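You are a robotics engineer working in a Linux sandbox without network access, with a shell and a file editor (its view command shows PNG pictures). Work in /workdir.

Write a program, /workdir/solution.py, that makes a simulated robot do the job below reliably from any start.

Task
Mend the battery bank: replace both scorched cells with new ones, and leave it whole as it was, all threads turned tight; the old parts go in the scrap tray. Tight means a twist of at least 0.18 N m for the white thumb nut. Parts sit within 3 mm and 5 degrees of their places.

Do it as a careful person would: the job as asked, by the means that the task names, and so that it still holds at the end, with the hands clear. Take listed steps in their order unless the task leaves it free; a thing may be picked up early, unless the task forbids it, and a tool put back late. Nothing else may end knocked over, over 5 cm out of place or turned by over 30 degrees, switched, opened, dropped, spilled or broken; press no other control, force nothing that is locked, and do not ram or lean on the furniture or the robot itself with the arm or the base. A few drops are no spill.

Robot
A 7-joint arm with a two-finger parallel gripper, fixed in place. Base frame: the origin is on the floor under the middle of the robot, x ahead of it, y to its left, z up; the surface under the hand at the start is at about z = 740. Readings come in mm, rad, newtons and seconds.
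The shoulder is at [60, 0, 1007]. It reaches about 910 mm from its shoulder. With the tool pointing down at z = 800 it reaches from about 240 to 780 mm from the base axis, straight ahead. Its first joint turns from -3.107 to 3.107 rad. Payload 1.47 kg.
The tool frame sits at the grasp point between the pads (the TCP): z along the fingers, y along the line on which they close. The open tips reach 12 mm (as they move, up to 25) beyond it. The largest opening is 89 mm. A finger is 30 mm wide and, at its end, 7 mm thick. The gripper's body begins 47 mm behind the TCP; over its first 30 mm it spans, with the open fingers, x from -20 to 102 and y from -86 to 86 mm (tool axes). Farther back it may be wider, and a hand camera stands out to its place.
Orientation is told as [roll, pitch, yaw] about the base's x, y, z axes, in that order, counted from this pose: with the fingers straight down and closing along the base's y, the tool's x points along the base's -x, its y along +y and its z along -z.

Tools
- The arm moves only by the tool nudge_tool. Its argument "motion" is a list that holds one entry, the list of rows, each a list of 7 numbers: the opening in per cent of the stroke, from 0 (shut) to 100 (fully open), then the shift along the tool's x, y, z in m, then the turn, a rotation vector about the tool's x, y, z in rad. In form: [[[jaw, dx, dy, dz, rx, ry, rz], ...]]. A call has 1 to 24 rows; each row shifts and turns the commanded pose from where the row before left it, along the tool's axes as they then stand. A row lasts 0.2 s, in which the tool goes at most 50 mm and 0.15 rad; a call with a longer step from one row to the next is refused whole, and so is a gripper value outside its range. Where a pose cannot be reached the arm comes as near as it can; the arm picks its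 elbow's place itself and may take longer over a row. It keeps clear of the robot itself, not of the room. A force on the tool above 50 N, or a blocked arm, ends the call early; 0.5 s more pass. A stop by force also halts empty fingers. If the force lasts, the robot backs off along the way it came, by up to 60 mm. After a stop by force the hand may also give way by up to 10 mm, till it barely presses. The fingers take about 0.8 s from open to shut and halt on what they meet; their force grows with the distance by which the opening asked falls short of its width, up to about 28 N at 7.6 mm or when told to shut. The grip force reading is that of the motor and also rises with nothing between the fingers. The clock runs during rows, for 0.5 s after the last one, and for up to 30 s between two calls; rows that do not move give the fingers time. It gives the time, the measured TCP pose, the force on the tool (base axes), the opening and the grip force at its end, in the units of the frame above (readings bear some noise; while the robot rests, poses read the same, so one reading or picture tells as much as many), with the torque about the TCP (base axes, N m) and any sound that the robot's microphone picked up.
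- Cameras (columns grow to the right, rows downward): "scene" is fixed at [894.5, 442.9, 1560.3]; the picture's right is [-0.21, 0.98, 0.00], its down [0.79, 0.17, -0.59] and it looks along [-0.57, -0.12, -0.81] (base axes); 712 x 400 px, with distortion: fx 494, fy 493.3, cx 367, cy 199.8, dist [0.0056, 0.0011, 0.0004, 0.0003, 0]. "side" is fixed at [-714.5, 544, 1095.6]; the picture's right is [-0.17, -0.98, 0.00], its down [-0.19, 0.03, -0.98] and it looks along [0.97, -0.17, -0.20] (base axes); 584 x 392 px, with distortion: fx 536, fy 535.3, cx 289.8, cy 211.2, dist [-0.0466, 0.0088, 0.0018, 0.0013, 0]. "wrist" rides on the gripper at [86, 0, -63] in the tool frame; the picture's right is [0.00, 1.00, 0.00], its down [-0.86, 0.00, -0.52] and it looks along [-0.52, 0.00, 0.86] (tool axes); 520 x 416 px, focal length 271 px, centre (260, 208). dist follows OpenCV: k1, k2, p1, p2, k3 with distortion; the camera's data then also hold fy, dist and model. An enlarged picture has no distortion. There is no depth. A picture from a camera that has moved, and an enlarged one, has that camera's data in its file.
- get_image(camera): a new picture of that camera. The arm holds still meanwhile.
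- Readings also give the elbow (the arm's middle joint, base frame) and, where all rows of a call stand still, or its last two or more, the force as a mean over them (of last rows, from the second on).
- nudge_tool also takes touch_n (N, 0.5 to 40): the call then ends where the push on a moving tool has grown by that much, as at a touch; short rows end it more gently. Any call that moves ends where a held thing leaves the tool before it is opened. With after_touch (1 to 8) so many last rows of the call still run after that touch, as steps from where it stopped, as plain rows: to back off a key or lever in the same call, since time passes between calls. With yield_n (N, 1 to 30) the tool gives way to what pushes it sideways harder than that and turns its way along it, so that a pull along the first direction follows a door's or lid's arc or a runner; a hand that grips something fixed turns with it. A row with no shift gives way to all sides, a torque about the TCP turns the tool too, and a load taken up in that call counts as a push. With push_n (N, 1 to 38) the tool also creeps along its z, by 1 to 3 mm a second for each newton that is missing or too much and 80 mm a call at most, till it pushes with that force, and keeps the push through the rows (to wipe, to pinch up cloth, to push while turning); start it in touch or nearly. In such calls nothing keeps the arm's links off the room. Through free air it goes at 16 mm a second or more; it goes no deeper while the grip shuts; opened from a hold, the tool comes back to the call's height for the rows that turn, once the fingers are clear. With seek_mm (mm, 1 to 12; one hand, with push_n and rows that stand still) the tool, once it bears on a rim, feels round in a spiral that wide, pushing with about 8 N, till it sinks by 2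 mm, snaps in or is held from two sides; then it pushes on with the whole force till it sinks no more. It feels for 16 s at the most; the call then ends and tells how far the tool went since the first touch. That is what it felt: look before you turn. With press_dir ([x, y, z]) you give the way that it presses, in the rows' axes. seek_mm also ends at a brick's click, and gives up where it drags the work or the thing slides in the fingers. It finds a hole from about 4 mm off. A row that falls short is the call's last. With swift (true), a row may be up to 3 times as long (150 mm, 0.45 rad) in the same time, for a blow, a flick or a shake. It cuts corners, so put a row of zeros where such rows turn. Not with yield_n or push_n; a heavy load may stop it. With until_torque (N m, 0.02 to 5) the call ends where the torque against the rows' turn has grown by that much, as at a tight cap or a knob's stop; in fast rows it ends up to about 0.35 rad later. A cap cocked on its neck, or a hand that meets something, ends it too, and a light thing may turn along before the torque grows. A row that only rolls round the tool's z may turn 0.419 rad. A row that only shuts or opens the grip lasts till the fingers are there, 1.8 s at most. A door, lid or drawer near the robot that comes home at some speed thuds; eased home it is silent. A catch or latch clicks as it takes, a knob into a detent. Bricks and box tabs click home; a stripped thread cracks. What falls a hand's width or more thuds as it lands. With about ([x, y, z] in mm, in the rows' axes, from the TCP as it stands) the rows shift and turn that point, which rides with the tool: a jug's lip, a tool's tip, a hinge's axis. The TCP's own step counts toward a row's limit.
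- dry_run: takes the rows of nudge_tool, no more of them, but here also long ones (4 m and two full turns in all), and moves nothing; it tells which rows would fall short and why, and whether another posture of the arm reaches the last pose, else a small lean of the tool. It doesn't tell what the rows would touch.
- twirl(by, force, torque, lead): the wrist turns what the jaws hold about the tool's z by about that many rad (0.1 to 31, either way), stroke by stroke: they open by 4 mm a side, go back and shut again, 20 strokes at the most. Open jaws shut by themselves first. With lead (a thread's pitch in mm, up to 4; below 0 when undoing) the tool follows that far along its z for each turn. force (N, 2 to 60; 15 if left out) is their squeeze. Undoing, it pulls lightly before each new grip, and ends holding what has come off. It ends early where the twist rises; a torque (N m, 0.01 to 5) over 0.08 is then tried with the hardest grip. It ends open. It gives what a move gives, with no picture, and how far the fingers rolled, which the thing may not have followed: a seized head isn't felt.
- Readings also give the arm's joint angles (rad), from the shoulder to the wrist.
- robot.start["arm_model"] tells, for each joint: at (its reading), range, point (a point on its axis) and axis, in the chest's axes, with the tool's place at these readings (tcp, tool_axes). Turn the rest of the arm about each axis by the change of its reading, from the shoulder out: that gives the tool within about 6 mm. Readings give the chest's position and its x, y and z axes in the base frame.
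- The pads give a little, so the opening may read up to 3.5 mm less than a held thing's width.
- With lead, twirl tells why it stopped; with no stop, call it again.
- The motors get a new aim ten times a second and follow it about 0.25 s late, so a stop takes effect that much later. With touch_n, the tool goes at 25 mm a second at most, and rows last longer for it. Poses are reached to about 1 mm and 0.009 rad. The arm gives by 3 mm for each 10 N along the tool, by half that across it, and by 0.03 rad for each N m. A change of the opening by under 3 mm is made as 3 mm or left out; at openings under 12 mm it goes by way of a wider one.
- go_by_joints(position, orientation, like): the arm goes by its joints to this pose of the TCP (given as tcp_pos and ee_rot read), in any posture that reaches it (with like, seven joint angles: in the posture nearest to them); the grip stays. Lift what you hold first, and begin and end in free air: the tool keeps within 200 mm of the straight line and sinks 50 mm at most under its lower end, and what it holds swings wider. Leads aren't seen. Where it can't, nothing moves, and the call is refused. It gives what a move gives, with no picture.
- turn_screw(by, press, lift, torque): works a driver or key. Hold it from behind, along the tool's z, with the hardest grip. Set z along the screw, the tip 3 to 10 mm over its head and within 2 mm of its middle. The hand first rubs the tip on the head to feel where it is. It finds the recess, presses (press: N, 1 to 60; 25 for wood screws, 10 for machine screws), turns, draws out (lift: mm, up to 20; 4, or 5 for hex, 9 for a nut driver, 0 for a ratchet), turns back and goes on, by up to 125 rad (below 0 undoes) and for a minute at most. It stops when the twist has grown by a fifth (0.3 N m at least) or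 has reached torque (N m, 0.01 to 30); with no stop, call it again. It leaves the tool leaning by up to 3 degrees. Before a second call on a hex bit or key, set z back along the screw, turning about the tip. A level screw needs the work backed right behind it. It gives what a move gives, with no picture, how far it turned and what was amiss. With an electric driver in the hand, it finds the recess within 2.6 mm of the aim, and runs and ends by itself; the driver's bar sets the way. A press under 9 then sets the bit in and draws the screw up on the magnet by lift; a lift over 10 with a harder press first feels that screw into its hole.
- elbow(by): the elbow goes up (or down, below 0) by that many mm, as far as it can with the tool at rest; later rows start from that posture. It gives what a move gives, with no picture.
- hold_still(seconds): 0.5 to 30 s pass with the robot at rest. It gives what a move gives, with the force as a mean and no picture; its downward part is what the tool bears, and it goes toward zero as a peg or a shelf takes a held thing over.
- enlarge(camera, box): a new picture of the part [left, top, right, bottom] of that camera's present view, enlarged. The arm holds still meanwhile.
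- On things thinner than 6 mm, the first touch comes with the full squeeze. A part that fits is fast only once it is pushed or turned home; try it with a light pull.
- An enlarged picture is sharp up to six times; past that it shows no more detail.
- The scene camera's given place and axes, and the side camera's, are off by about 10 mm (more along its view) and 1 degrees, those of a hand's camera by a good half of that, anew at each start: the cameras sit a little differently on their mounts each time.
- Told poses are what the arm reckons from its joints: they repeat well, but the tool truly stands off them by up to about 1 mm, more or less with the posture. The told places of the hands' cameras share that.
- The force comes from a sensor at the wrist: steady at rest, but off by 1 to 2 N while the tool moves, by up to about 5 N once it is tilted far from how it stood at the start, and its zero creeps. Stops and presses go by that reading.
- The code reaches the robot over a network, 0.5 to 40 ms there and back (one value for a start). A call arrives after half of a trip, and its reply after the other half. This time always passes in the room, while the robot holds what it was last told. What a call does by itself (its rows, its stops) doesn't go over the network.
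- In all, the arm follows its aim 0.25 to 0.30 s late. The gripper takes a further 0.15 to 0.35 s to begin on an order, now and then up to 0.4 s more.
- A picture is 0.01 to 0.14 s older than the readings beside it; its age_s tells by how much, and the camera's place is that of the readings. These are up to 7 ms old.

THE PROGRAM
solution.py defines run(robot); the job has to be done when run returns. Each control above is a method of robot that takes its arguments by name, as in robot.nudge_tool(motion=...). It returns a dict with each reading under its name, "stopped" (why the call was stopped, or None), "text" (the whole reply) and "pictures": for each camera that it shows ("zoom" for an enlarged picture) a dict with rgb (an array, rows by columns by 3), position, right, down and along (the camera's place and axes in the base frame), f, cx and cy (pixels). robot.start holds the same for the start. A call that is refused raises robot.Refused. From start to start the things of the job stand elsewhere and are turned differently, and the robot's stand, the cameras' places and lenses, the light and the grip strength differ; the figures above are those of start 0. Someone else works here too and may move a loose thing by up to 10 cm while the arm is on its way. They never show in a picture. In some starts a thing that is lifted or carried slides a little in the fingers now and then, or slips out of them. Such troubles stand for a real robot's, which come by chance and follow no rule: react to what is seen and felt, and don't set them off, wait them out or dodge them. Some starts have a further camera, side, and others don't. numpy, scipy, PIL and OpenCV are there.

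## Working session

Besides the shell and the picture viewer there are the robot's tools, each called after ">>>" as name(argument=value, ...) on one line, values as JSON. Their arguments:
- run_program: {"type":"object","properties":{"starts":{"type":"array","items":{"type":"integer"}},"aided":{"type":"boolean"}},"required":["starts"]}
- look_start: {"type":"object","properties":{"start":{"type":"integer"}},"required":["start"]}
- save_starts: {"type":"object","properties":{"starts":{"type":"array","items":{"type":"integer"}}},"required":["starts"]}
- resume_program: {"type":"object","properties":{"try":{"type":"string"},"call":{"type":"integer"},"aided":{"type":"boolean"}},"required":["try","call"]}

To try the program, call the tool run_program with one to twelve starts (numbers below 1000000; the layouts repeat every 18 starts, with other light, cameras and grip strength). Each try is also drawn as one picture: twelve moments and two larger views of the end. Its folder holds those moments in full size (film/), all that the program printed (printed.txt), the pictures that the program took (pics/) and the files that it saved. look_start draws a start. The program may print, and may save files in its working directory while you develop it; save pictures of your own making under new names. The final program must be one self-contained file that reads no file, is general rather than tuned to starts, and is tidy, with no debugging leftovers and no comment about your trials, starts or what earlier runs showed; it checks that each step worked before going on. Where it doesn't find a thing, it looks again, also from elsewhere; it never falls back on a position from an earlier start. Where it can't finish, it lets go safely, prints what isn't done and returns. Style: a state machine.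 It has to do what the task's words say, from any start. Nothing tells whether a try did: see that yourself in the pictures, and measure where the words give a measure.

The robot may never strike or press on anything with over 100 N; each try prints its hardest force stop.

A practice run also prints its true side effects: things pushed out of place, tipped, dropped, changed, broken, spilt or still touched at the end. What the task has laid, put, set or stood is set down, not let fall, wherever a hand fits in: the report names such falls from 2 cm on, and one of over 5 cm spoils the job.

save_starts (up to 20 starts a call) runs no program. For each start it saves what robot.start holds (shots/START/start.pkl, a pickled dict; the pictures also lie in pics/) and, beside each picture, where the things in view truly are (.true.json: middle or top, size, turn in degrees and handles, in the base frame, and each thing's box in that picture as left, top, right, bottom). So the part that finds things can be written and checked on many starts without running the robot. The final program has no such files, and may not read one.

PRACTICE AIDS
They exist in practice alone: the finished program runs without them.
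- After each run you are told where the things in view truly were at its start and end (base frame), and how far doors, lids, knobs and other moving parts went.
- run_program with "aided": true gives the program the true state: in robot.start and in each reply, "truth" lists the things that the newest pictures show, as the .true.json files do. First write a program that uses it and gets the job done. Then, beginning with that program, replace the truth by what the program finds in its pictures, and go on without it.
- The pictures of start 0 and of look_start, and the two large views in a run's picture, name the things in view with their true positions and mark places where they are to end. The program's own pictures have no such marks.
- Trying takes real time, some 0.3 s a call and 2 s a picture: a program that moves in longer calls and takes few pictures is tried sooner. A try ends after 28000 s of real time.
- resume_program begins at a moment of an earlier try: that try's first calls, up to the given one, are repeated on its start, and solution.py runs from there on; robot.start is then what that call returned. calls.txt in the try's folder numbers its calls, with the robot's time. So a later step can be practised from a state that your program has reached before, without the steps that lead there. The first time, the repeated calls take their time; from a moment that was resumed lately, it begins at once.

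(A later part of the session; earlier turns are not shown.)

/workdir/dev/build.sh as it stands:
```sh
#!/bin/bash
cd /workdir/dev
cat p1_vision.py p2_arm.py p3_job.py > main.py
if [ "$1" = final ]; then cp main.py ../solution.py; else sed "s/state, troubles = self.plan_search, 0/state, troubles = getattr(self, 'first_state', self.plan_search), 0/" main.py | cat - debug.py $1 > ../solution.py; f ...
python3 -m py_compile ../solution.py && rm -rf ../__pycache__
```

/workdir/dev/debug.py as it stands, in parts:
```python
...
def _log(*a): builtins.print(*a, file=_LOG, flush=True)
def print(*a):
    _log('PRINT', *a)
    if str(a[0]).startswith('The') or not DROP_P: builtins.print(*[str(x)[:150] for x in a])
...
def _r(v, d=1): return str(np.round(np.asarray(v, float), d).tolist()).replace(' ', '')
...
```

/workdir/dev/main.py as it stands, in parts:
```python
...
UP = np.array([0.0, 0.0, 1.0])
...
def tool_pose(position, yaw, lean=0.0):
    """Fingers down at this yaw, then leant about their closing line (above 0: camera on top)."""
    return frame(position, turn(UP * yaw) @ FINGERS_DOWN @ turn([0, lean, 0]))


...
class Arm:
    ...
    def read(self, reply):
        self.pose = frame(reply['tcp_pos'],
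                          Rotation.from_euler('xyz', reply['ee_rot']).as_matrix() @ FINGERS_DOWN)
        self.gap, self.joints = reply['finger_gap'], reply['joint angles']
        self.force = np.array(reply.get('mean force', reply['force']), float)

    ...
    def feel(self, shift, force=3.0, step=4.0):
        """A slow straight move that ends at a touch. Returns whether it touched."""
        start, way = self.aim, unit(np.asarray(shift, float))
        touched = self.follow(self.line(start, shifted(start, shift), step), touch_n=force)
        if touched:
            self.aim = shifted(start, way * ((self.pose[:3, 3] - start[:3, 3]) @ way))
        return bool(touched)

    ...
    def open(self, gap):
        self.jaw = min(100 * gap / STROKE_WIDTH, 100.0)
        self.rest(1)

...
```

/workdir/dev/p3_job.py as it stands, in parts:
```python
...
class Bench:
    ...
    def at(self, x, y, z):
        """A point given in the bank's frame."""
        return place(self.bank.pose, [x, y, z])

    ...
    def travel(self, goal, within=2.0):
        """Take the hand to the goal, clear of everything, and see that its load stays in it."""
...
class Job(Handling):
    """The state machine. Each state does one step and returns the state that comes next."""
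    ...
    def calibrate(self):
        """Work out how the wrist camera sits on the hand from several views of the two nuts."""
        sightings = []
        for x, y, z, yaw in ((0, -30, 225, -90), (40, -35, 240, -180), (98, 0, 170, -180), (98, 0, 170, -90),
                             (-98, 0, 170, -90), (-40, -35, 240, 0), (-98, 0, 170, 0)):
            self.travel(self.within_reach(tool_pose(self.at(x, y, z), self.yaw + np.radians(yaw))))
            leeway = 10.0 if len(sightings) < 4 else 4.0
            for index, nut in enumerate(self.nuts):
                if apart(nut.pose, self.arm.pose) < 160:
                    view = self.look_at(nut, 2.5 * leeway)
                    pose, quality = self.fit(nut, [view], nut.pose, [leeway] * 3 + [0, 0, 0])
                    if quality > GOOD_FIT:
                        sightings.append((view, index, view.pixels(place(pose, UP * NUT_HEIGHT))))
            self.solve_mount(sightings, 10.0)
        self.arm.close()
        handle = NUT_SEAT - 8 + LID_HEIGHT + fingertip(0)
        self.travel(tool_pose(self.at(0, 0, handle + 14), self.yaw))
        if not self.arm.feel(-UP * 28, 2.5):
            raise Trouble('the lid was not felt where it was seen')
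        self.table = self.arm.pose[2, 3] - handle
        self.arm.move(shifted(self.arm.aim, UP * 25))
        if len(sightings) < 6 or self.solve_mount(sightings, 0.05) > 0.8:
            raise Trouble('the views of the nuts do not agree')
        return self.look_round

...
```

View /tmp/m.png

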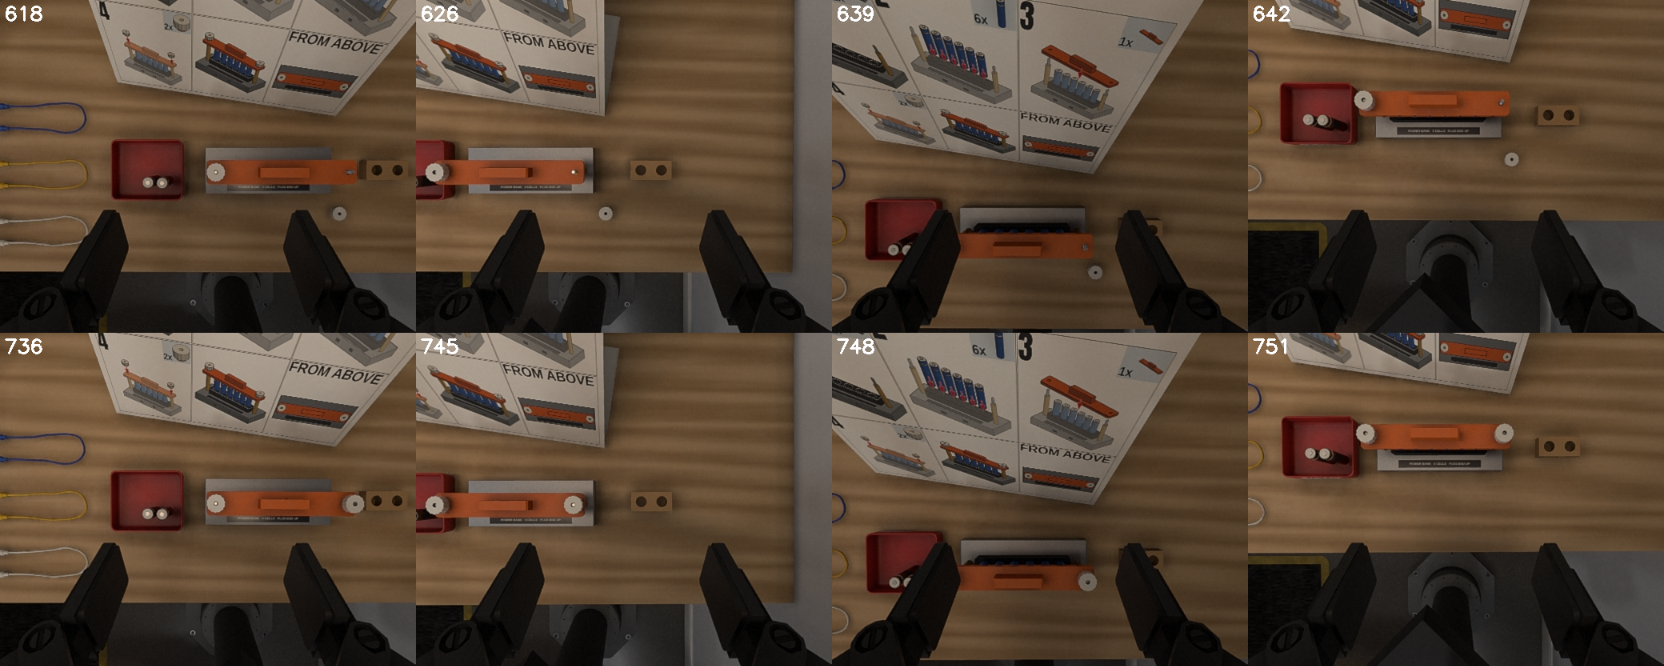

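>>> run_program(starts=[200,201,202,203,204,205,206,207,208,209,210,211])

```text
start 200: the program ran to its end; ended at 767 s after 562 calls; force stops 0; side effects: none; picture: runs/036_start200/film.png
truly, at the start (base frame, mm): blue cell middle [307.0, 470.0, 798.0], turned -45.0 degrees; blue cell middle [441.0, 460.0, 772.0], turned -27.0 degrees; blue cell middle [344.0, 433.0, 798.0], turned -45.0 degrees; blue cell middle [362.0, 414.0, 798.0], turned -45.0 degrees; blue cell middle [614.0, 330.0, 772.0], turned 178.0 degrees; blue cell middle [399.0, 378.0, 798.0], turned -45.0 degrees; orange contact lid middle [353.0, 424.0, 844.0], turned -45.0 degrees; white thumb nut middle [284.0, 493.0, 846.0], turned -45.0 degrees; white thumb nut middle [422.0, 354.0, 846.0], turned -45.0 degrees; scorched cell middle [325.0, 451.0, 798.0], turned -45.0 degrees; scorched cell middle [380.0, 396.0, 798.0], turned -45.0 degrees; scrap tray top [197.0, 579.0, 744.0], turned -45.0 degrees; battery bank case middle [353.0, 424.0, 795.0], turned -45.0 degrees; scrap tray middle [197.0, 579.0, 755.0], turned -45.0 degrees; leaflet middle [491.0, 622.0, 873.0], turned -50.0 degrees
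truly, at the end (base frame, mm): blue cell middle [306.0, 468.0, 798.0], turned -46.0 degrees; blue cell middle [379.0, 394.0, 798.0], turned -27.0 degrees; blue cell middle [342.0, 431.0, 798.0], turned -46.0 degrees; blue cell middle [361.0, 413.0, 798.0], turned -46.0 degrees; blue cell middle [324.0, 450.0, 798.0], turned 178.0 degrees; blue cell middle [397.0, 376.0, 798.0], turned -46.0 degrees; orange contact lid middle [351.0, 421.0, 844.0], turned -45.0 degrees; white thumb nut middle [283.0, 492.0, 846.0], turned -87.0 degrees; white thumb nut middle [420.0, 352.0, 846.0], turned -77.0 degrees; scorched cell middle [208.0, 540.0, 776.0], turned -45.0 degrees; scorched cell middle [192.0, 556.0, 776.0], turned -45.0 degrees; scrap tray top [197.0, 579.0, 744.0], turned -45.0 degrees; cell holder middle [508.0, 268.0, 750.0], turned -45.0 degrees; battery bank case middle [352.0, 422.0, 795.0], turned -46.0 degrees; leaflet middle [491.0, 622.0, 873.0], turned -50.0 degrees
The battery bank is mended.

start 201: the program ran to its end; ended at 809 s after 556 calls; force stops 0; side effects: none; picture: runs/036_start201/film.png
truly, at the start (base frame, mm): blue cell middle [749.0, 65.0, 798.0], turned -90.0 degrees; blue cell middle [647.0, -62.0, 772.0], turned 144.0 degrees; blue cell middle [749.0, 13.0, 798.0], turned -90.0 degrees; blue cell middle [749.0, -13.0, 798.0], turned -90.0 degrees; blue cell middle [873.0, -162.0, 772.0], turned 130.0 degrees; blue cell middle [749.0, -65.0, 798.0], turned -90.0 degrees; orange contact lid middle [749.0, 0.0, 844.0], turned -90.0 degrees; white thumb nut middle [749.0, 98.0, 846.0], turned -90.0 degrees; white thumb nut middle [749.0, -98.0, 846.0], turned -90.0 degrees; scorched cell middle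 [749.0, 39.0, 798.0], turned -90.0 degrees; scorched cell middle [749.0, -39.0, 798.0], turned -90.0 degrees; scrap tray top [749.0, 220.0, 744.0], turned -90.0 degrees; white patch lead middle [629.0, 413.0, 742.0]
truly, at the end (base frame, mm): blue cell middle [746.0, 65.0, 798.0], turned -90.0 degrees; blue cell middle [746.0, -39.0, 798.0], turned 144.0 degrees; blue cell middle [746.0, 13.0, 798.0], turned -90.0 degrees; blue cell middle [746.0, -13.0, 798.0], turned -90.0 degrees; blue cell middle [746.0, 40.0, 798.0], turned 129.0 degrees; blue cell middle [746.0, -65.0, 798.0], turned -90.0 degrees; orange contact lid middle [746.0, 1.0, 844.0], turned -90.0 degrees; white thumb nut middle [746.0, 98.0, 846.0], turned -135.0 degrees; white thumb nut middle [746.0, -98.0, 846.0], turned -105.0 degrees; scorched cell middle [729.0, 185.0, 776.0], turned -91.0 degrees; scorched cell middle [729.0, 207.0, 776.0], turned -91.0 degrees; scrap tray top [749.0, 220.0, 744.0], turned -90.0 degrees; cell holder middle [749.0, -220.0, 750.0], turned -90.0 degrees; battery bank case middle [746.0, 0.0, 795.0], turned -90.0 degrees
The battery bank is mended.

start 202: the program ran to its end; ended at 756 s after 531 calls; force stops 0; side effects: none; picture: runs/036_start202/film.png
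truly, at the start (base frame, mm): blue cell middle [342.0, 505.0, 798.0], turned -45.0 degrees; blue cell middle [588.0, 178.0, 772.0], turned 42.0 degrees; blue cell middle [379.0, 468.0, 798.0], turned -45.0 degrees; blue cell middle [397.0, 450.0, 798.0], turned -45.0 degrees; blue cell middle [634.0, 266.0, 772.0], turned -26.0 degrees; blue cell middle [434.0, 413.0, 798.0], turned -45.0 degrees; orange contact lid middle [388.0, 459.0, 844.0], turned -45.0 degrees; white thumb nut middle [319.0, 528.0, 846.0], turned -45.0 degrees; white thumb nut middle [457.0, 390.0, 846.0], turned -45.0 degrees; scorched cell middle [361.0, 486.0, 798.0], turned -45.0 degrees; scorched cell middle [416.0, 431.0, 798.0], turned -45.0 degrees; scrap tray top [278.0, 619.0, 744.0], turned -137.0 degrees; white patch lead middle [12.0, 666.0, 742.0]
truly, at the end (base frame, mm): blue cell middle [342.0, 504.0, 798.0], turned -46.0 degrees; blue cell middle [414.0, 429.0, 798.0], turned 41.0 degrees; blue cell middle [378.0, 467.0, 798.0], turned -46.0 degrees; blue cell middle [396.0, 448.0, 798.0], turned -46.0 degrees; blue cell middle [360.0, 485.0, 798.0], turned -27.0 degrees; blue cell middle [433.0, 411.0, 798.0], turned -45.0 degrees; orange contact lid middle [387.0, 458.0, 844.0], turned -46.0 degrees; white thumb nut middle [318.0, 527.0, 846.0], turned -91.0 degrees; white thumb nut middle [456.0, 388.0, 846.0], turned -74.0 degrees; scorched cell middle [266.0, 578.0, 776.0], turned -45.0 degrees; scorched cell middle [244.0, 602.0, 776.0], turned -45.0 degrees; scrap tray top [278.0, 619.0, 744.0], turned -137.0 degrees; cell holder middle [544.0, 303.0, 750.0], turned -45.0 degrees; battery bank case middle [387.0, 457.0, 795.0], turned -46.0 degrees; leaflet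 middle [575.0, 657.0, 873.0], turned -47.0 degrees
The battery bank is mended.

start 203: the program ran to its end; ended at 828 s after 577 calls; force stops 0; side effects: none; picture: runs/036_start203/film.png
truly, at the start (base frame, mm): blue cell middle [342.0, 576.0, 798.0], turned -45.0 degrees; blue cell middle [683.0, 466.0, 772.0], turned 179.0 degrees; blue cell middle [379.0, 539.0, 798.0], turned -45.0 degrees; blue cell middle [397.0, 520.0, 798.0], turned -45.0 degrees; blue cell middle [590.0, 502.0, 772.0], turned -173.0 degrees; blue cell middle [434.0, 484.0, 798.0], turned -45.0 degrees; orange contact lid middle [388.0, 530.0, 844.0], turned -45.0 degrees; white thumb nut middle [319.0, 599.0, 846.0], turned -45.0 degrees; white thumb nut middle [458.0, 460.0, 846.0], turned -45.0 degrees; scorched cell middle [361.0, 557.0, 798.0], turned -45.0 degrees; scorched cell middle [416.0, 502.0, 798.0], turned -45.0 degrees; scrap tray top [233.0, 685.0, 744.0], turned -45.0 degrees; battery bank case middle [388.0, 530.0, 795.0], turned -45.0 degrees; cell holder middle [544.0, 374.0, 750.0], turned -45.0 degrees
truly, at the end (base frame, mm): blue cell middle [342.0, 575.0, 798.0], turned -45.0 degrees; blue cell middle [360.0, 557.0, 798.0], turned 149.0 degrees; blue cell middle [378.0, 538.0, 798.0], turned -45.0 degrees; blue cell middle [397.0, 520.0, 798.0], turned -45.0 degrees; blue cell middle [415.0, 502.0, 798.0], turned 157.0 degrees; blue cell middle [433.0, 483.0, 798.0], turned -45.0 degrees; orange contact lid middle [387.0, 529.0, 844.0], turned -45.0 degrees; white thumb nut middle [318.0, 599.0, 846.0], turned -97.0 degrees; white thumb nut middle [457.0, 460.0, 846.0], turned -74.0 degrees; scorched cell middle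 [243.0, 646.0, 776.0], turned -45.0 degrees; scorched cell middle [227.0, 663.0, 776.0], turned -46.0 degrees; scrap tray top [233.0, 685.0, 744.0], turned -45.0 degrees; cell holder middle [544.0, 374.0, 750.0], turned -45.0 degrees; battery bank case middle [387.0, 529.0, 795.0], turned -45.0 degrees
The battery bank is mended.

start 204: the program ran to its end; ended at 841 s after 619 calls; force stops 0; side effects: none; picture: runs/036_start204/film.png
truly, at the start (base frame, mm): blue cell middle [378.0, 470.0, 798.0], turned -45.0 degrees; blue cell middle [674.0, 218.0, 772.0], turned 38.0 degrees; blue cell middle [414.0, 433.0, 798.0], turned -45.0 degrees; blue cell middle [433.0, 414.0, 798.0], turned -45.0 degrees; blue cell middle [551.0, 231.0, 772.0], turned -40.0 degrees; blue cell middle [470.0, 378.0, 798.0], turned -45.0 degrees; orange contact lid middle [424.0, 424.0, 844.0], turned -45.0 degrees; white thumb nut middle [354.0, 493.0, 846.0], turned -45.0 degrees; white thumb nut middle [493.0, 354.0, 846.0], turned -45.0 degrees; scorched cell middle [396.0, 451.0, 798.0], turned -45.0 degrees; scorched cell middle [451.0, 396.0, 798.0], turned -45.0 degrees; scrap tray top [268.0, 579.0, 744.0], turned -45.0 degrees; battery bank case middle [424.0, 424.0, 795.0], turned -45.0 degrees; scrap tray middle [268.0, 579.0, 755.0], turned -45.0 degrees
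truly, at the end (base frame, mm): blue cell middle [376.0, 468.0, 798.0], turned -45.0 degrees; blue cell middle [394.0, 449.0, 798.0], turned 37.0 degrees; blue cell middle [413.0, 431.0, 798.0], turned -45.0 degrees; blue cell middle [431.0, 413.0, 798.0], turned -45.0 degrees; blue cell middle [449.0, 395.0, 798.0], turned -40.0 degrees; blue cell middle [468.0, 377.0, 798.0], turned -45.0 degrees; orange contact lid middle [421.0, 422.0, 844.0], turned -45.0 degrees; white thumb nut middle [352.0, 491.0, 846.0], turned -87.0 degrees; white thumb nut middle [491.0, 353.0, 846.0], turned -64.0 degrees; scorched cell middle [279.0, 540.0, 776.0], turned -44.0 degrees; scorched cell middle [263.0, 555.0, 776.0], turned -44.0 degrees; scrap tray top [268.0, 579.0, 744.0], turned -45.0 degrees; cell holder middle [579.0, 268.0, 750.0], turned -45.0 degrees; battery bank case middle [422.0, 422.0, 795.0], turned -45.0 degrees; leaflet middle [544.0, 629.0, 873.0], turned -54.0 degrees
calibrate: the lid was not felt where it was seen
calibrate: the lid was not felt where it was seen
The battery bank is mended.

start 205: the program ran to its end; ended at 888 s after 656 calls; force stops 0; side effects: none; picture: runs/036_start205/film.png
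truly, at the start (base frame, mm): blue cell middle [342.0, 434.0, 798.0], turned -45.0 degrees; blue cell middle [321.0, 233.0, 772.0], turned 170.0 degrees; blue cell middle [379.0, 397.0, 798.0], turned -45.0 degrees; blue cell middle [397.0, 379.0, 798.0], turned -45.0 degrees; blue cell middle [487.0, 143.0, 772.0], turned -118.0 degrees; blue cell middle [434.0, 342.0, 798.0], turned -45.0 degrees; orange contact lid middle [388.0, 388.0, 844.0], turned -45.0 degrees; white thumb nut middle [319.0, 457.0, 846.0], turned -45.0 degrees; white thumb nut middle [458.0, 319.0, 846.0], turned -45.0 degrees; scorched cell middle [361.0, 416.0, 798.0], turned -45.0 degrees; scorched cell middle [416.0, 361.0, 798.0], turned -45.0 degrees; scrap tray top [233.0, 544.0, 744.0], turned -45.0 degrees; battery bank case middle [388.0, 388.0, 795.0], turned -45.0 degrees; cell holder middle [544.0, 233.0, 750.0], turned -45.0 degrees; leaflet middle [600.0, 533.0, 873.0], turned -47.0 degrees; scrap tray middle [233.0, 544.0, 755.0], turned -45.0 degrees
truly, at the end (base frame, mm): blue cell middle [340.0, 433.0, 798.0], turned -45.0 degrees; blue cell middle [415.0, 360.0, 798.0], turned 170.0 degrees; blue cell middle [377.0, 396.0, 798.0], turned -45.0 degrees; blue cell middle [396.0, 378.0, 798.0], turned -45.0 degrees; blue cell middle [359.0, 414.0, 798.0], turned -123.0 degrees; blue cell middle [433.0, 342.0, 798.0], turned -45.0 degrees; orange contact lid middle [386.0, 387.0, 844.0], turned -45.0 degrees; white thumb nut middle [317.0, 456.0, 846.0], turned -63.0 degrees; white thumb nut middle [456.0, 318.0, 846.0], turned -66.0 degrees; scorched cell middle [244.0, 504.0, 776.0], turned -45.0 degrees; scorched cell middle [228.0, 520.0, 776.0], turned -45.0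 degrees; scrap tray top [233.0, 544.0, 744.0], turned -45.0 degrees; cell holder middle [544.0, 233.0, 750.0], turned -45.0 degrees; battery bank case middle [387.0, 387.0, 795.0], turned -45.0 degrees; leaflet middle [600.0, 533.0, 873.0], turned -47.0 degrees
undo_nut: a move was stopped: stopped in row 5: the held thing left the tool; the commanded pose is now the measured one
fit_cell: a move was stopped: stopped in row 4: the held thing left the tool; the commanded pose is now the measured one
fit_nut: the fingers missed the thumb nut
The battery bank is mended.

start 206: the program ran to its end; ended at 928 s after 669 calls; force stops 0; side effects: none; picture: runs/036_start206/film.png
truly, at the start (base frame, mm): blue cell middle [484.0, 505.0, 798.0], turned -45.0 degrees; blue cell middle [698.0, 500.0, 772.0], turned 117.0 degrees; blue cell middle [520.0, 468.0, 798.0], turned -45.0 degrees; blue cell middle [539.0, 450.0, 798.0], turned -45.0 degrees; blue cell middle [574.0, 317.0, 772.0], turned -58.0 degrees; blue cell middle [576.0, 413.0, 798.0], turned -45.0 degrees; orange contact lid middle [530.0, 459.0, 844.0], turned -45.0 degrees; white thumb nut middle [460.0, 528.0, 846.0], turned -45.0 degrees; white thumb nut middle [599.0, 390.0, 846.0], turned -45.0 degrees; scorched cell middle [502.0, 486.0, 798.0], turned -45.0 degrees; scorched cell middle [557.0, 431.0, 798.0], turned -45.0 degrees; scrap tray top [374.0, 614.0, 744.0], turned -45.0 degrees; scrap tray middle [374.0, 614.0, 755.0], turned -45.0 degrees; white patch lead middle [153.0, 666.0, 742.0]; battery bank case middle [530.0, 459.0, 795.0], turned -45.0 degrees
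truly, at the end (base frame, mm): blue cell middle [480.0, 502.0, 798.0], turned -44.0 degrees; blue cell middle [499.0, 484.0, 798.0], turned 102.0 degrees; blue cell middle [517.0, 465.0, 798.0], turned -44.0 degrees; blue cell middle [536.0, 447.0, 798.0], turned -44.0 degrees; blue cell middle [554.0, 429.0, 798.0], turned -42.0 degrees; blue cell middle [573.0, 411.0, 798.0], turned -44.0 degrees; orange contact lid middle [526.0, 456.0, 844.0], turned -44.0 degrees; white thumb nut middle [456.0, 524.0, 846.0], turned -86.0 degrees; white thumb nut middle [597.0, 388.0, 846.0], turned -58.0 degrees; scorched cell middle [386.0, 575.0, 776.0], turned -38.0 degrees; scorched cell middle [369.0, 591.0, 776.0], turned -45.0 degrees; scrap tray top [374.0, 614.0, 744.0], turned -45.0 degrees; cell holder middle [685.0, 303.0, 750.0], turned -45.0 degrees; battery bank case middle [526.0, 456.0, 795.0], turned -44.0 degrees
fit_nut: the thumb nut is not where it was
The battery bank is mended.

start 207: the program ran to its end; ended at 829 s after 591 calls; force stops 0; side effects: none; picture: runs/036_start207/film.png
truly, at the start (base frame, mm): blue cell middle [549.0, 165.0, 798.0], turned -90.0 degrees; blue cell middle [410.0, -137.0, 772.0], turned 62.0 degrees; blue cell middle [549.0, 113.0, 798.0], turned -90.0 degrees; blue cell middle [549.0, 87.0, 798.0], turned -90.0 degrees; blue cell middle [666.0, -135.0, 772.0], turned -162.0 degrees; blue cell middle [549.0, 35.0, 798.0], turned -90.0 degrees; orange contact lid middle [549.0, 100.0, 844.0], turned -90.0 degrees; white thumb nut middle [549.0, 198.0, 846.0], turned -90.0 degrees; white thumb nut middle [549.0, 2.0, 846.0], turned -90.0 degrees; scorched cell middle [549.0, 139.0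, 798.0], turned -90.0 degrees; scorched cell middle [549.0, 61.0, 798.0], turned -90.0 degrees; scrap tray top [549.0, 320.0, 744.0], turned -90.0 degrees; scrap tray middle [549.0, 320.0, 755.0], turned -90.0 degrees; battery bank case middle [549.0, 100.0, 795.0], turned -90.0 degrees; white patch lead middle [429.0, 513.0, 742.0]; yellow patch lead middle [539.0, 513.0, 742.0]
truly, at the end (base frame, mm): blue cell middle [548.0, 165.0, 798.0], turned -90.0 degrees; blue cell middle [548.0, 61.0, 798.0], turned 62.0 degrees; blue cell middle [548.0, 113.0, 798.0], turned -90.0 degrees; blue cell middle [548.0, 87.0, 798.0], turned -90.0 degrees; blue cell middle [548.0, 139.0, 798.0], turned -169.0 degrees; blue cell middle [548.0, 35.0, 798.0], turned -90.0 degrees; orange contact lid middle [548.0, 101.0, 844.0], turned -90.0 degrees; white thumb nut middle [548.0, 198.0, 846.0], turned -139.0 degrees; white thumb nut middle [548.0, 2.0, 846.0], turned -120.0 degrees; scorched cell middle [528.0, 285.0, 776.0], turned -90.0 degrees; scorched cell middle [529.0, 308.0, 776.0], turned -90.0 degrees; scrap tray top [549.0, 320.0, 744.0], turned -90.0 degrees; cell holder middle [549.0, -120.0, 750.0], turned -90.0 degrees; battery bank case middle [548.0, 100.0, 795.0], turned -90.0 degrees; leaflet middle [792.0, 147.0, 873.0], turned -71.0 degrees
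lift_lid: the lid slipped out of the fingers
The battery bank is mended.

start 208: the program ran to its end; ended at 756 s after 544 calls; force stops 0; side effects: none; picture: runs/036_start208/film.png
truly, at the start (base frame, mm): blue cell middle [342.0, 505.0, 798.0], turned -45.0 degrees; blue cell middle [550.0, 448.0, 772.0], turned -78.0 degrees; blue cell middle [379.0, 468.0, 798.0], turned -45.0 degrees; blue cell middle [397.0, 450.0, 798.0], turned -45.0 degrees; blue cell middle [460.0, 297.0, 772.0], turned -63.0 degrees; blue cell middle [434.0, 413.0, 798.0], turned -45.0 degrees; orange contact lid middle [388.0, 459.0, 844.0], turned -45.0 degrees; white thumb nut middle [319.0, 528.0, 846.0], turned -45.0 degrees; white thumb nut middle [458.0, 390.0, 846.0], turned -45.0 degrees; scorched cell middle [361.0, 486.0, 798.0], turned -45.0 degrees; scorched cell middle [416.0, 431.0, 798.0], turned -45.0 degrees; scrap tray top [233.0, 614.0, 744.0], turned -45.0 degrees; battery bank case middle [388.0, 459.0, 795.0], turned -45.0 degrees; scrap tray middle [233.0, 614.0, 755.0], turned -45.0 degrees; white patch lead middle [12.0, 666.0, 742.0]; yellow patch lead middle [89.0, 744.0, 742.0]
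truly, at the end (base frame, mm): blue cell middle [341.0, 504.0, 798.0], turned -45.0 degrees; blue cell middle [360.0, 485.0, 798.0], turned -78.0 degrees; blue cell middle [378.0, 467.0, 798.0], turned -45.0 degrees; blue cell middle [397.0, 449.0, 798.0], turned -45.0 degrees; blue cell middle [416.0, 431.0, 798.0], turned -62.0 degrees; blue cell middle [434.0, 412.0, 798.0], turned -45.0 degrees; orange contact lid middle [386.0, 458.0, 844.0], turned -45.0 degrees; white thumb nut middle [318.0, 527.0, 846.0], turned -90.0 degrees; white thumb nut middle [457.0, 389.0, 846.0], turned -74.0 degrees; scorched cell middle [243.0, 575.0, 776.0], turned -45.0 degrees; scorched cell middle [227.0, 591.0, 776.0], turned -45.0 degrees; scrap tray top [233.0, 614.0, 744.0], turned -45.0 degrees; battery bank case middle [388.0, 458.0, 795.0], turned -45.0 degrees; cell holder middle [544.0, 303.0, 750.0], turned -45.0 degrees; scrap tray middle [233.0, 614.0, 755.0], turned -45.0 degrees; leaflet middle [558.0, 649.0, 873.0], turned -49.0 degrees
The battery bank is mended.

start 209: the program ran to its end; ended at 753 s after 540 calls; force stops 0; side effects: none; picture: runs/036_start209/film.png
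truly, at the start (base frame, mm): blue cell middle [448.0, 399.0, 798.0], turned -45.0 degrees; blue cell middle [513.0, 94.0, 772.0], turned 117.0 degrees; blue cell middle [485.0, 362.0, 798.0], turned -45.0 degrees; blue cell middle [503.0, 344.0, 798.0], turned -45.0 degrees; blue cell middle [660.0, 299.0, 772.0], turned -59.0 degrees; blue cell middle [540.0, 307.0, 798.0], turned -45.0 degrees; orange contact lid middle [494.0, 353.0, 844.0], turned -45.0 degrees; white thumb nut middle [425.0, 422.0, 846.0], turned -45.0 degrees; white thumb nut middle [564.0, 284.0, 846.0], turned -45.0 degrees; scorched cell middle [467.0, 380.0, 798.0], turned -45.0 degrees; scorched cell middle [522.0, 325.0, 798.0], turned -45.0 degrees; scrap tray top [339.0, 508.0, 744.0], turned -45.0 degrees; battery bank case middle [494.0, 353.0, 795.0], turned -45.0 degrees; cell holder middle [650.0, 197.0, 750.0], turned -45.0 degrees; scrap tray middle [339.0, 508.0, 755.0], turned -45.0 degrees
truly, at the end (base frame, mm): blue cell middle [448.0, 399.0, 798.0], turned -45.0 degrees; blue cell middle [521.0, 325.0, 798.0], turned 117.0 degrees; blue cell middle [484.0, 362.0, 798.0], turned -45.0 degrees; blue cell middle [503.0, 343.0, 798.0], turned -45.0 degrees; blue cell middle [466.0, 380.0, 798.0], turned -59.0 degrees; blue cell middle [539.0, 306.0, 798.0], turned -45.0 degrees; orange contact lid middle [493.0, 353.0, 844.0], turned -46.0 degrees; white thumb nut middle [425.0, 422.0, 846.0], turned -93.0 degrees; white thumb nut middle [563.0, 283.0, 846.0], turned -58.0 degrees; scorched cell middle [350.0, 469.0, 776.0], turned -45.0 degrees; scorched cell middle [333.0, 485.0, 776.0], turned -45.0 degrees; scrap tray top [339.0, 508.0, 744.0], turned -45.0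 degrees; cell holder middle [650.0, 197.0, 750.0], turned -45.0 degrees; battery bank case middle [494.0, 352.0, 795.0], turned -45.0 degrees
The battery bank is mended.

start 210: the program ran to its end; ended at 753 s after 548 calls; force stops 0; side effects: none; picture: runs/036_start210/film.png
truly, at the start (base frame, mm): blue cell middle [413.0, 434.0, 798.0], turned -45.0 degrees; blue cell middle [416.0, 205.0, 772.0], turned 98.0 degrees; blue cell middle [450.0, 397.0, 798.0], turned -45.0 degrees; blue cell middle [468.0, 379.0, 798.0], turned -45.0 degrees; blue cell middle [506.0, 448.0, 772.0], turned 142.0 degrees; blue cell middle [505.0, 342.0, 798.0], turned -45.0 degrees; orange contact lid middle [459.0, 388.0, 844.0], turned -45.0 degrees; white thumb nut middle [390.0, 457.0, 846.0], turned -45.0 degrees; white thumb nut middle [528.0, 319.0, 846.0], turned -45.0 degrees; scorched cell middle [431.0, 416.0, 798.0], turned -45.0 degrees; scorched cell middle [486.0, 361.0, 798.0], turned -45.0 degrees; scrap tray top [303.0, 544.0, 744.0], turned -45.0 degrees; battery bank case middle [459.0, 388.0, 795.0], turned -45.0 degrees; cell holder middle [614.0, 233.0, 750.0], turned -45.0 degrees
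truly, at the end (base frame, mm): blue cell middle [412.0, 434.0, 798.0], turned -45.0 degrees; blue cell middle [486.0, 360.0, 798.0], turned 98.0 degrees; blue cell middle [449.0, 397.0, 798.0], turned -45.0 degrees; blue cell middle [467.0, 378.0, 798.0], turned -45.0 degrees; blue cell middle [431.0, 416.0, 798.0], turned 127.0 degrees; blue cell middle [504.0, 342.0, 798.0], turned -45.0 degrees; orange contact lid middle [458.0, 388.0, 844.0], turned -45.0 degrees; white thumb nut middle [389.0, 457.0, 846.0], turned -87.0 degrees; white thumb nut middle [527.0, 318.0, 846.0], turned -62.0 degrees; scorched cell middle [315.0, 504.0, 776.0], turned -45.0 degrees; scorched cell middle [298.0, 521.0, 776.0], turned -45.0 degrees; scrap tray top [303.0, 544.0, 744.0], turned -45.0 degrees; cell holder middle [614.0, 233.0, 750.0], turned -45.0 degrees; battery bank case middle [458.0, 388.0, 795.0], turned -45.0 degrees; leaflet middle [628.0, 587.0, 873.0], turned -53.0 degrees
The battery bank is mended.

start 211: the program ran to its end; ended at 767 s after 536 calls; force stops 0; side effects: none; picture: runs/036_start211/film.png
truly, at the start (base frame, mm): blue cell middle [342.0, 505.0, 798.0], turned -45.0 degrees; blue cell middle [597.0, 332.0, 772.0], turned -36.0 degrees; blue cell middle [379.0, 468.0, 798.0], turned -45.0 degrees; blue cell middle [397.0, 450.0, 798.0], turned -45.0 degrees; blue cell middle [357.0, 351.0, 772.0], turned -94.0 degrees; blue cell middle [434.0, 413.0, 798.0], turned -45.0 degrees; orange contact lid middle [388.0, 459.0, 844.0], turned -45.0 degrees; white thumb nut middle [319.0, 528.0, 846.0], turned -45.0 degrees; white thumb nut middle [458.0, 390.0, 846.0], turned -45.0 degrees; scorched cell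 middle [361.0, 486.0, 798.0], turned -45.0 degrees; scorched cell middle [416.0, 431.0, 798.0], turned -45.0 degrees; scrap tray top [233.0, 614.0, 744.0], turned -45.0 degrees; battery bank case middle [388.0, 459.0, 795.0], turned -45.0 degrees; scrap tray middle [233.0, 614.0, 755.0], turned -45.0 degrees
truly, at the end (base frame, mm): blue cell middle [341.0, 503.0, 798.0], turned -45.0 degrees; blue cell middle [359.0, 484.0, 798.0], turned -36.0 degrees; blue cell middle [378.0, 466.0, 798.0], turned -45.0 degrees; blue cell middle [396.0, 448.0, 798.0], turned -45.0 degrees; blue cell middle [415.0, 430.0, 798.0], turned -94.0 degrees; blue cell middle [432.0, 411.0, 798.0], turned -45.0 degrees; orange contact lid middle [386.0, 457.0, 844.0], turned -45.0 degrees; white thumb nut middle [318.0, 527.0, 846.0], turned -94.0 degrees; white thumb nut middle [456.0, 387.0, 846.0], turned -73.0 degrees; scorched cell middle [243.0, 576.0, 776.0], turned -45.0 degrees; scorched cell middle [228.0, 592.0, 776.0], turned -45.0 degrees; scrap tray top [233.0, 614.0, 744.0], turned -45.0 degrees; cell holder middle [544.0, 303.0, 750.0], turned -45.0 degrees; battery bank case middle [387.0, 457.0, 795.0], turned -45.0 degrees
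The battery bank is mended.
```

```bash
cd /workdir/dev; cat > x_cal.py <<'E'
_sm=Job.solve_mount
def _sm2(self, s, d):
    r=_sm(self,s,d); _log('  SOLVE',len(s),_r(self.camera.mount,3),'table %.1f'%self.table,'res %.2f'%r); return r
Job.solve_mount=_sm2
Job.look_round=lambda self: None
E
./build.sh x_cal.py; grep -h '  mount' ../runs/02[3-8]*/log.txt | awk '{print $4, $6}' | sort -n | awk '{printf "%s(%.2f) ",$1,$2}'
```

```text
739.5(0.05) 739.5(0.12) 739.6(0.08) 739.7(0.05) 739.7(0.06) 739.7(0.07) 739.7(0.08) 739.7(0.09) 739.7(0.13) 739.8(0.06) 739.8(0.07) 739.8(0.07) 739.8(0.08) 739.8(0.10) 739.9(0.07) 739.9(0.13) 739.9(0.16) 740.0(0.05) 740.0(0.08) 740.0(0.10) 740.0(0.10) 740.0(0.14) 740.1(0.07) 740.1(0.11) 740.2(0.06) 740.2(0.08) 740.2(0.11) 740.2(0.12) 740.3(0.05) 740.3(0.06) 740.3(0.10) 740.4(0.03) 740.4(0.05) 740.4(0.06) 740.4(0.06) 740.4(0.12) 740.5(0.07) 740.7(0.08) 741.0(0.06) 
```

>>> run_program(starts=[204], aided=true)

```text
start 204: the program ran to its end; ended at 38 s after 31 calls; force stops 0; side effects: none; picture: runs/037_start204/film.png
truly, at the start (base frame, mm): blue cell middle [378.0, 470.0, 798.0], turned -45.0 degrees; blue cell middle [674.0, 218.0, 772.0], turned 38.0 degrees; blue cell middle [414.0, 433.0, 798.0], turned -45.0 degrees; blue cell middle [433.0, 414.0, 798.0], turned -45.0 degrees; blue cell middle [551.0, 231.0, 772.0], turned -40.0 degrees; blue cell middle [470.0, 378.0, 798.0], turned -45.0 degrees; orange contact lid middle [424.0, 424.0, 844.0], turned -45.0 degrees; white thumb nut middle [354.0, 493.0, 846.0], turned -45.0 degrees; white thumb nut middle [493.0, 354.0, 846.0], turned -45.0 degrees; scorched cell middle [396.0, 451.0, 798.0], turned -45.0 degrees; scorched cell middle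 [451.0, 396.0, 798.0], turned -45.0 degrees; scrap tray top [268.0, 579.0, 744.0], turned -45.0 degrees; battery bank case middle [424.0, 424.0, 795.0], turned -45.0 degrees; scrap tray middle [268.0, 579.0, 755.0], turned -45.0 degrees
truly, at the end (base frame, mm): blue cell middle [378.0, 470.0, 798.0], turned -45.0 degrees; blue cell middle [674.0, 218.0, 772.0], turned 38.0 degrees; blue cell middle [414.0, 433.0, 798.0], turned -45.0 degrees; blue cell middle [433.0, 414.0, 798.0], turned -45.0 degrees; blue cell middle [551.0, 231.0, 772.0], turned -40.0 degrees; blue cell middle [470.0, 378.0, 798.0], turned -45.0 degrees; orange contact lid middle [424.0, 424.0, 844.0], turned -45.0 degrees; white thumb nut middle [354.0, 493.0, 846.0], turned -45.0 degrees; white thumb nut middle [493.0, 354.0, 846.0], turned -45.0 degrees; scorched cell middle [396.0, 451.0, 798.0], turned -45.0 degrees; scorched cell middle [451.0, 396.0, 798.0], turned -45.0 degrees; scrap tray top [268.0, 579.0, 744.0], turned -45.0 degrees; battery bank case middle [424.0, 424.0, 795.0], turned -45.0 degrees; leaflet middle [544.0, 629.0, 873.0], turned -54.0 degrees; cell holder middle [579.0, 268.0, 750.0], turned -45.0 degrees; scrap tray middle [268.0, 579.0, 755.0], turned -45.0 degrees
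The battery bank is mended.
```

```bash
cd /workdir/runs; cut -c1-190 037_start204/log.txt; head -64 036_start204/calls.txt | awk '{printf "%s:%s:%s ",$1,$2,substr($4,1,3)}'; ls 036_start204/pics | grep png | head -50 | tr '\n' ' '
```

```text
locate #0 t0
  #1 t10 n18 touch_n=12.0 p[402.0,388.4,1051.0] q3 0.2 q7 -0.08 F[-0.2,0.2,0.1] Mz-0.03 gap88.8  
calibrate #2 t10
  #3 t12 n5  p[-0.3,-29.9,225.7] q3 0.3 q7 0.11 F[0.2,0.3,0.1] Mz0.01 gap88.8  
  #4 t12 n1  p[-0.3,-30.2,225.1] q3 0.3 q7 0.11 F[0.0,0.2,-0.1] Mz0.00 gap88.8  
  SOLVE 2 [-0.012,-1.777,3.238,0.0,-0.0,-0.0] table 750.4 res 0.00
  #7 t16 n12  p[39.5,-34.6,239.6] q3 0.1 q7 1.59 F[0.0,0.5,-0.3] Mz0.01 gap88.8  
  #8 t16 n1  p[39.8,-34.7,239.5] q3 0.1 q7 1.58 F[0.0,0.0,-0.1] Mz0.00 gap88.8  
  SOLVE 4 [-6.153,1.841,2.414,-0.007,-0.005,-0.001] table 753.2 res 0.01
  #11 t18 n3  p[98.6,0.6,170.3] q3 0.1 q7 1.49 F[-0.1,0.3,0.0] Mz0.00 gap88.8  
  #12 t18 n1  p[98.6,0.1,169.9] q3 0.1 q7 1.50 F[0.0,0.2,-0.2] Mz-0.01 gap88.8  
  SOLVE 5 [-6.624,2.069,1.943,-0.008,-0.002,-0.005] table 753.9 res 0.03
  #14 t21 n12  p[97.7,-0.5,171.0] q3 0.3 q7 -0.02 F[0.3,0.1,0.1] Mz-0.01 gap88.8  
  #15 t22 n1  p[97.7,-0.7,169.6] q3 0.3 q7 -0.02 F[0.0,0.2,-0.2] Mz0.00 gap88.8  
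  SOLVE 6 [-7.172,2.146,1.718,-0.008,-0.0,-0.005] table 754.1 res 0.04
  #17 t24 n6  p[-97.4,0.3,171.7] q3 0.4 q7 0.36 F[-0.1,0.3,0.4] Mz0.00 gap88.8  
  #18 t25 n1  p[-98.2,-0.1,170.6] q3 0.4 q7 0.35 F[-0.2,-0.2,0.4] Mz0.00 gap88.8  
  SOLVE 7 [-7.043,1.84,2.153,-0.008,-0.001,-0.004] table 753.5 res 0.04
  #20 t28 n12  p[-39.9,-35.0,240.6] q3 0.6 q7 -1.33 F[0.1,-0.1,0.1] Mz0.00 gap88.8  
  #21 t28 n1  p[-40.0,-35.0,240.3] q3 0.6 q7 -1.32 F[0.2,0.0,0.0] Mz0.00 gap88.8  
  SOLVE 9 [-6.36,1.5,2.936,-0.006,-0.004,-0.004] table 752.7 res 0.16
  #24 t30 n3  p[-98.6,0.1,169.4] q3 0.6 q7 -1.15 F[0.1,0.5,0.2] Mz0.01 gap88.8  
  #25 t30 n1  p[-98.7,0.1,169.5] q3 0.6 q7 -1.15 F[0.1,0.4,0.1] Mz0.00 gap88.8  
  SOLVE 10 [-6.564,1.343,3.256,-0.006,-0.003,-0.003] table 752.2 res 0.15
  #27 t32 n1  p[-98.7,0.0,170.0] q3 0.6 q7 -1.15 F[0.0,0.3,0.0] Mz-0.01 gap0.0  
  #28 t34 n3  p[0.3,0.3,155.3] q3 0.6 q7 -1.34 F[0.1,0.1,0.1] Mz-0.01 gap0.0  
  #29 t34 n1  p[0.2,0.4,155.3] q3 0.6 q7 -1.34 F[0.0,0.2,0.2] Mz0.00 gap0.0  
  #30 t37 n8 touch_n=2.5 p[0.4,0.2,129.1] q3 0.5 q7 -1.33 F[-0.3,0.0,0.6] Mz0.00 gap0.0 TOUCH 
  #31 t38 n1  p[0.5,-0.2,153.9] q3 0.5 q7 -1.35 F[0.1,0.0,-0.2] Mz0.00 gap0.0  
  mount [-6.562,-4.995,13.811,-0.006,-0.003,-0.004] table 739.9 res 0.1566178773151421 cast [-0.02,-0.04] light 97
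  SOLVE 10 [-6.562,-4.995,13.811,-0.006,-0.003,-0.004] table 739.9 res 0.16
PRINT The battery bank is mended.
real 25.764562606811523 sim 37.5
1:10.0:nud 2:10.0:get 3:11.8:nud 4:12.6:nud 5:12.6:enl 6:12.6:enl 7:15.6:nud 8:16.4:nud 9:16.4:enl 10:16.4:enl 11:17.6:nud 12:18.4:nud 13:18.4:enl 14:21.4:nud 15:22.1:nud 16:22.1:enl 17:23.9:nud 18:24.6:nud 19:24.6:enl 20:27.6:nud 21:28.4:nud 22:28.4:enl 23:28.4:enl 24:30.4:nud 25:31.9:nud 26:31.9:enl 27:33.9:nud 28:35.0:nud 29:35.9:nud 30:38.1:nud 31:39.2:nud 32:42.1:nud 33:42.9:nud 34:48.2:nud 35:49.5:go_ 36:49.5:get 37:51.3:nud 38:52.1:nud 39:52.1:enl 40:52.1:enl 41:55.1:nud 42:55.9:nud 43:55.9:enl 44:55.9:enl 45:57.1:nud 46:57.8:nud 47:57.8:enl 48:60.8:nud 49:61.5:nud 50:61.6:enl 51:64.1:nud 52:65.6:nud 53:65.7:enl 54:68.7:nud 55:69.4:nud 56:69.4:enl 57:69.5:enl 58:70.6:nud 59:71.4:nud 60:71.4:enl 61:72.6:nud 62:73.7:nud 63:74.5:nud 64:76.6:nud 000_scene.png 000_side.png 000_wrist.png 003_wrist.png 006_zoom.png 007_zoom.png 011_zoom.png 012_zoom.png 015_zoom.png 019_zoom.png 022_zoom.png 026_zoom.png 027_zoom.png 030_zoom.png 043_wrist.png 046_zoom.png 047_zoom.png 051_zoom.png 052_zoom.png 055_zoom.png 059_zoom.png 062_zoom.png 066_zoom.png 067_zoom.png 070_zoom.png 082_wrist.png 085_zoom.png 086_zoom.png 090_zoom.png 091_zoom.png 094_zoom.png 098_zoom.png 101_zoom.png 105_zoom.png 106_zoom.png 109_zoom.png 121_wrist.png 122_zoom.png 123_zoom.png 124_zoom.png 128_wrist.png 129_zoom.png 133_zoom.png 138_zoom.png 145_wrist.png 146_zoom.png 149_zoom.png 152_zoom.png 156_zoom.png 159_wrist.png 
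```

```bash
cd /workdir/dev; python3 - <<'E'
s=open('p3_job.py').read()
s=s.replace("""        self.travel(tool_pose(self.at(0, 0, handle + 14), self.yaw))
        if not self.arm.feel(-UP * 28, 2.5):""","""        self.travel(tool_pose(self.at(0, 0, handle + 30), self.yaw))
        if not self.arm.feel(-UP * 65, 2.5):""")
s=s.replace('''        """Work out how the wrist camera sits on the hand from several views of the two nuts."""''','''        """Work out how the wrist camera sits on the hand, from views of the nuts and a touch on the lid."""''')
open('p3_job.py','w').write(s)
E
grep -h '  mount' ../runs/0*/log.txt | python3 -c "
import sys,re,numpy as np
M=np.array([eval(re.search(r'\[.*?\]',l)[0]) for l in sys.stdin]); M=np.unique(M.round(3),axis=0); print(len(M), M.std(0).round(3), np.abs(M).max(0).round(3))"
cd ../runs/036_start205; cat printed.txt | cut -c1-100; ls pics | grep wrist.png | tr '\n' ' '
```

```text
104 [2.819e+00 2.954e+00 5.780e+00 6.000e-03 5.000e-03 6.000e-03] [ 6.562  9.517 15.42   0.019  0.019  0.019]
undo_nut: a move was stopped: stopped in row 5: the held thing left the tool; the commanded pose is 
fit_cell: a move was stopped: stopped in row 4: the held thing left the tool; the commanded pose is 
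fit_nut: the fingers missed the thumb nut
The battery bank is mended.
000_wrist.png 002_wrist.png 042_wrist.png 050_wrist.png 174_wrist.png 181_wrist.png 373_wrist.png 400_wrist.png 412_wrist.png 460_wrist.png 466_wrist.png 484_wrist.png 495_wrist.png 702_wrist.png 711_wrist.png 
```

```bash
cd /workdir/runs/036_start205; ls pics | grep -E '^(44|45|46|47|48|49)[0-9].*png' | tr '\n' ' '; python3 - <<'E'
import glob,cv2,numpy as np
f=[x for x in sorted(glob.glob('pics/*.png')) if x[5:8] in ('174','400','412') or 440<int(x[5:8])<=466]
f=f[:12]
ims=[cv2.putText(cv2.resize(cv2.imread(x),(390,312)),x[5:8],(5,25),0,0.8,(255,255,255),2) for x in f]
ims+=[0*ims[0]]*(12-len(ims))
cv2.imwrite('/tmp/m.png',np.vstack([np.hstack(ims[i:i+4]) for i in (0,4,8)]))
E
```

```text
442_zoom.png 445_zoom.png 446_zoom.png 450_zoom.png 459_zoom.png 460_wrist.png 466_wrist.png 469_zoom.png 470_zoom.png 474_zoom.png 484_wrist.png 485_zoom.png 486_zoom.png 487_zoom.png 488_zoom.png 489_zoom.png 490_zoom.png 495_wrist.png 496_zoom.png 499_zoom.png 
```

View /tmp/m.png

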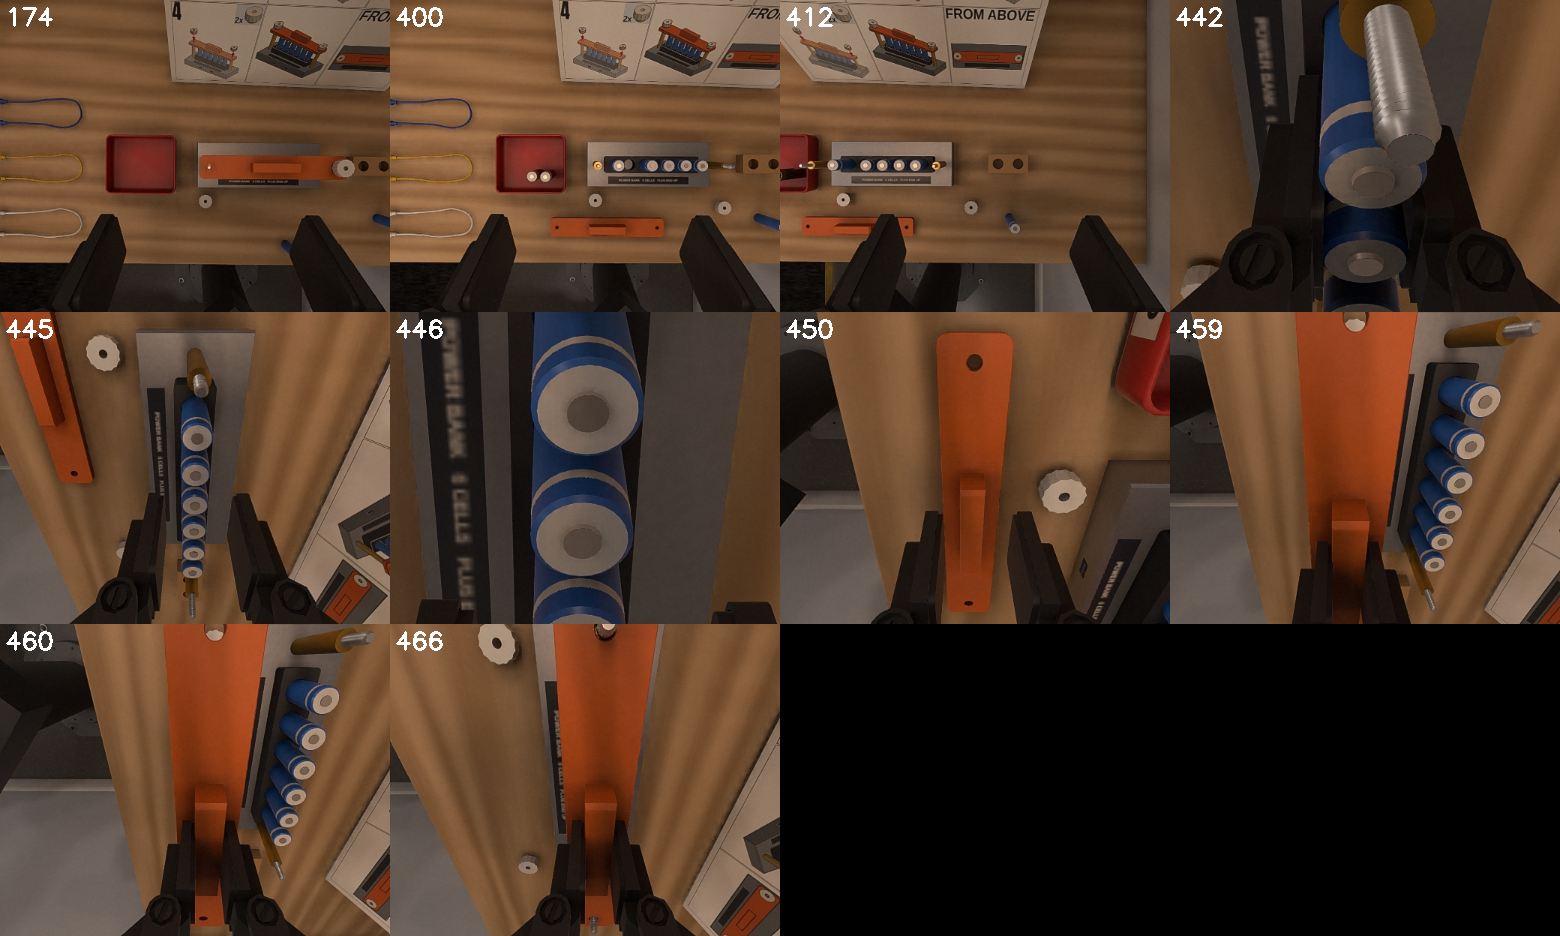

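```bash
cd /workdir/runs/036_start205; python3 - <<'E'
import glob,cv2,numpy as np
f=[x for x in sorted(glob.glob('pics/*.png')) if x[5:8] in ('474','484','495') ]
ims=[cv2.putText(cv2.resize(cv2.imread(x),(420,336)),x[5:8],(5,25),0,0.8,(255,255,255),2) for x in f]
cv2.imwrite('/tmp/m.png',np.hstack(ims))
E
```

```text
(no output)
```

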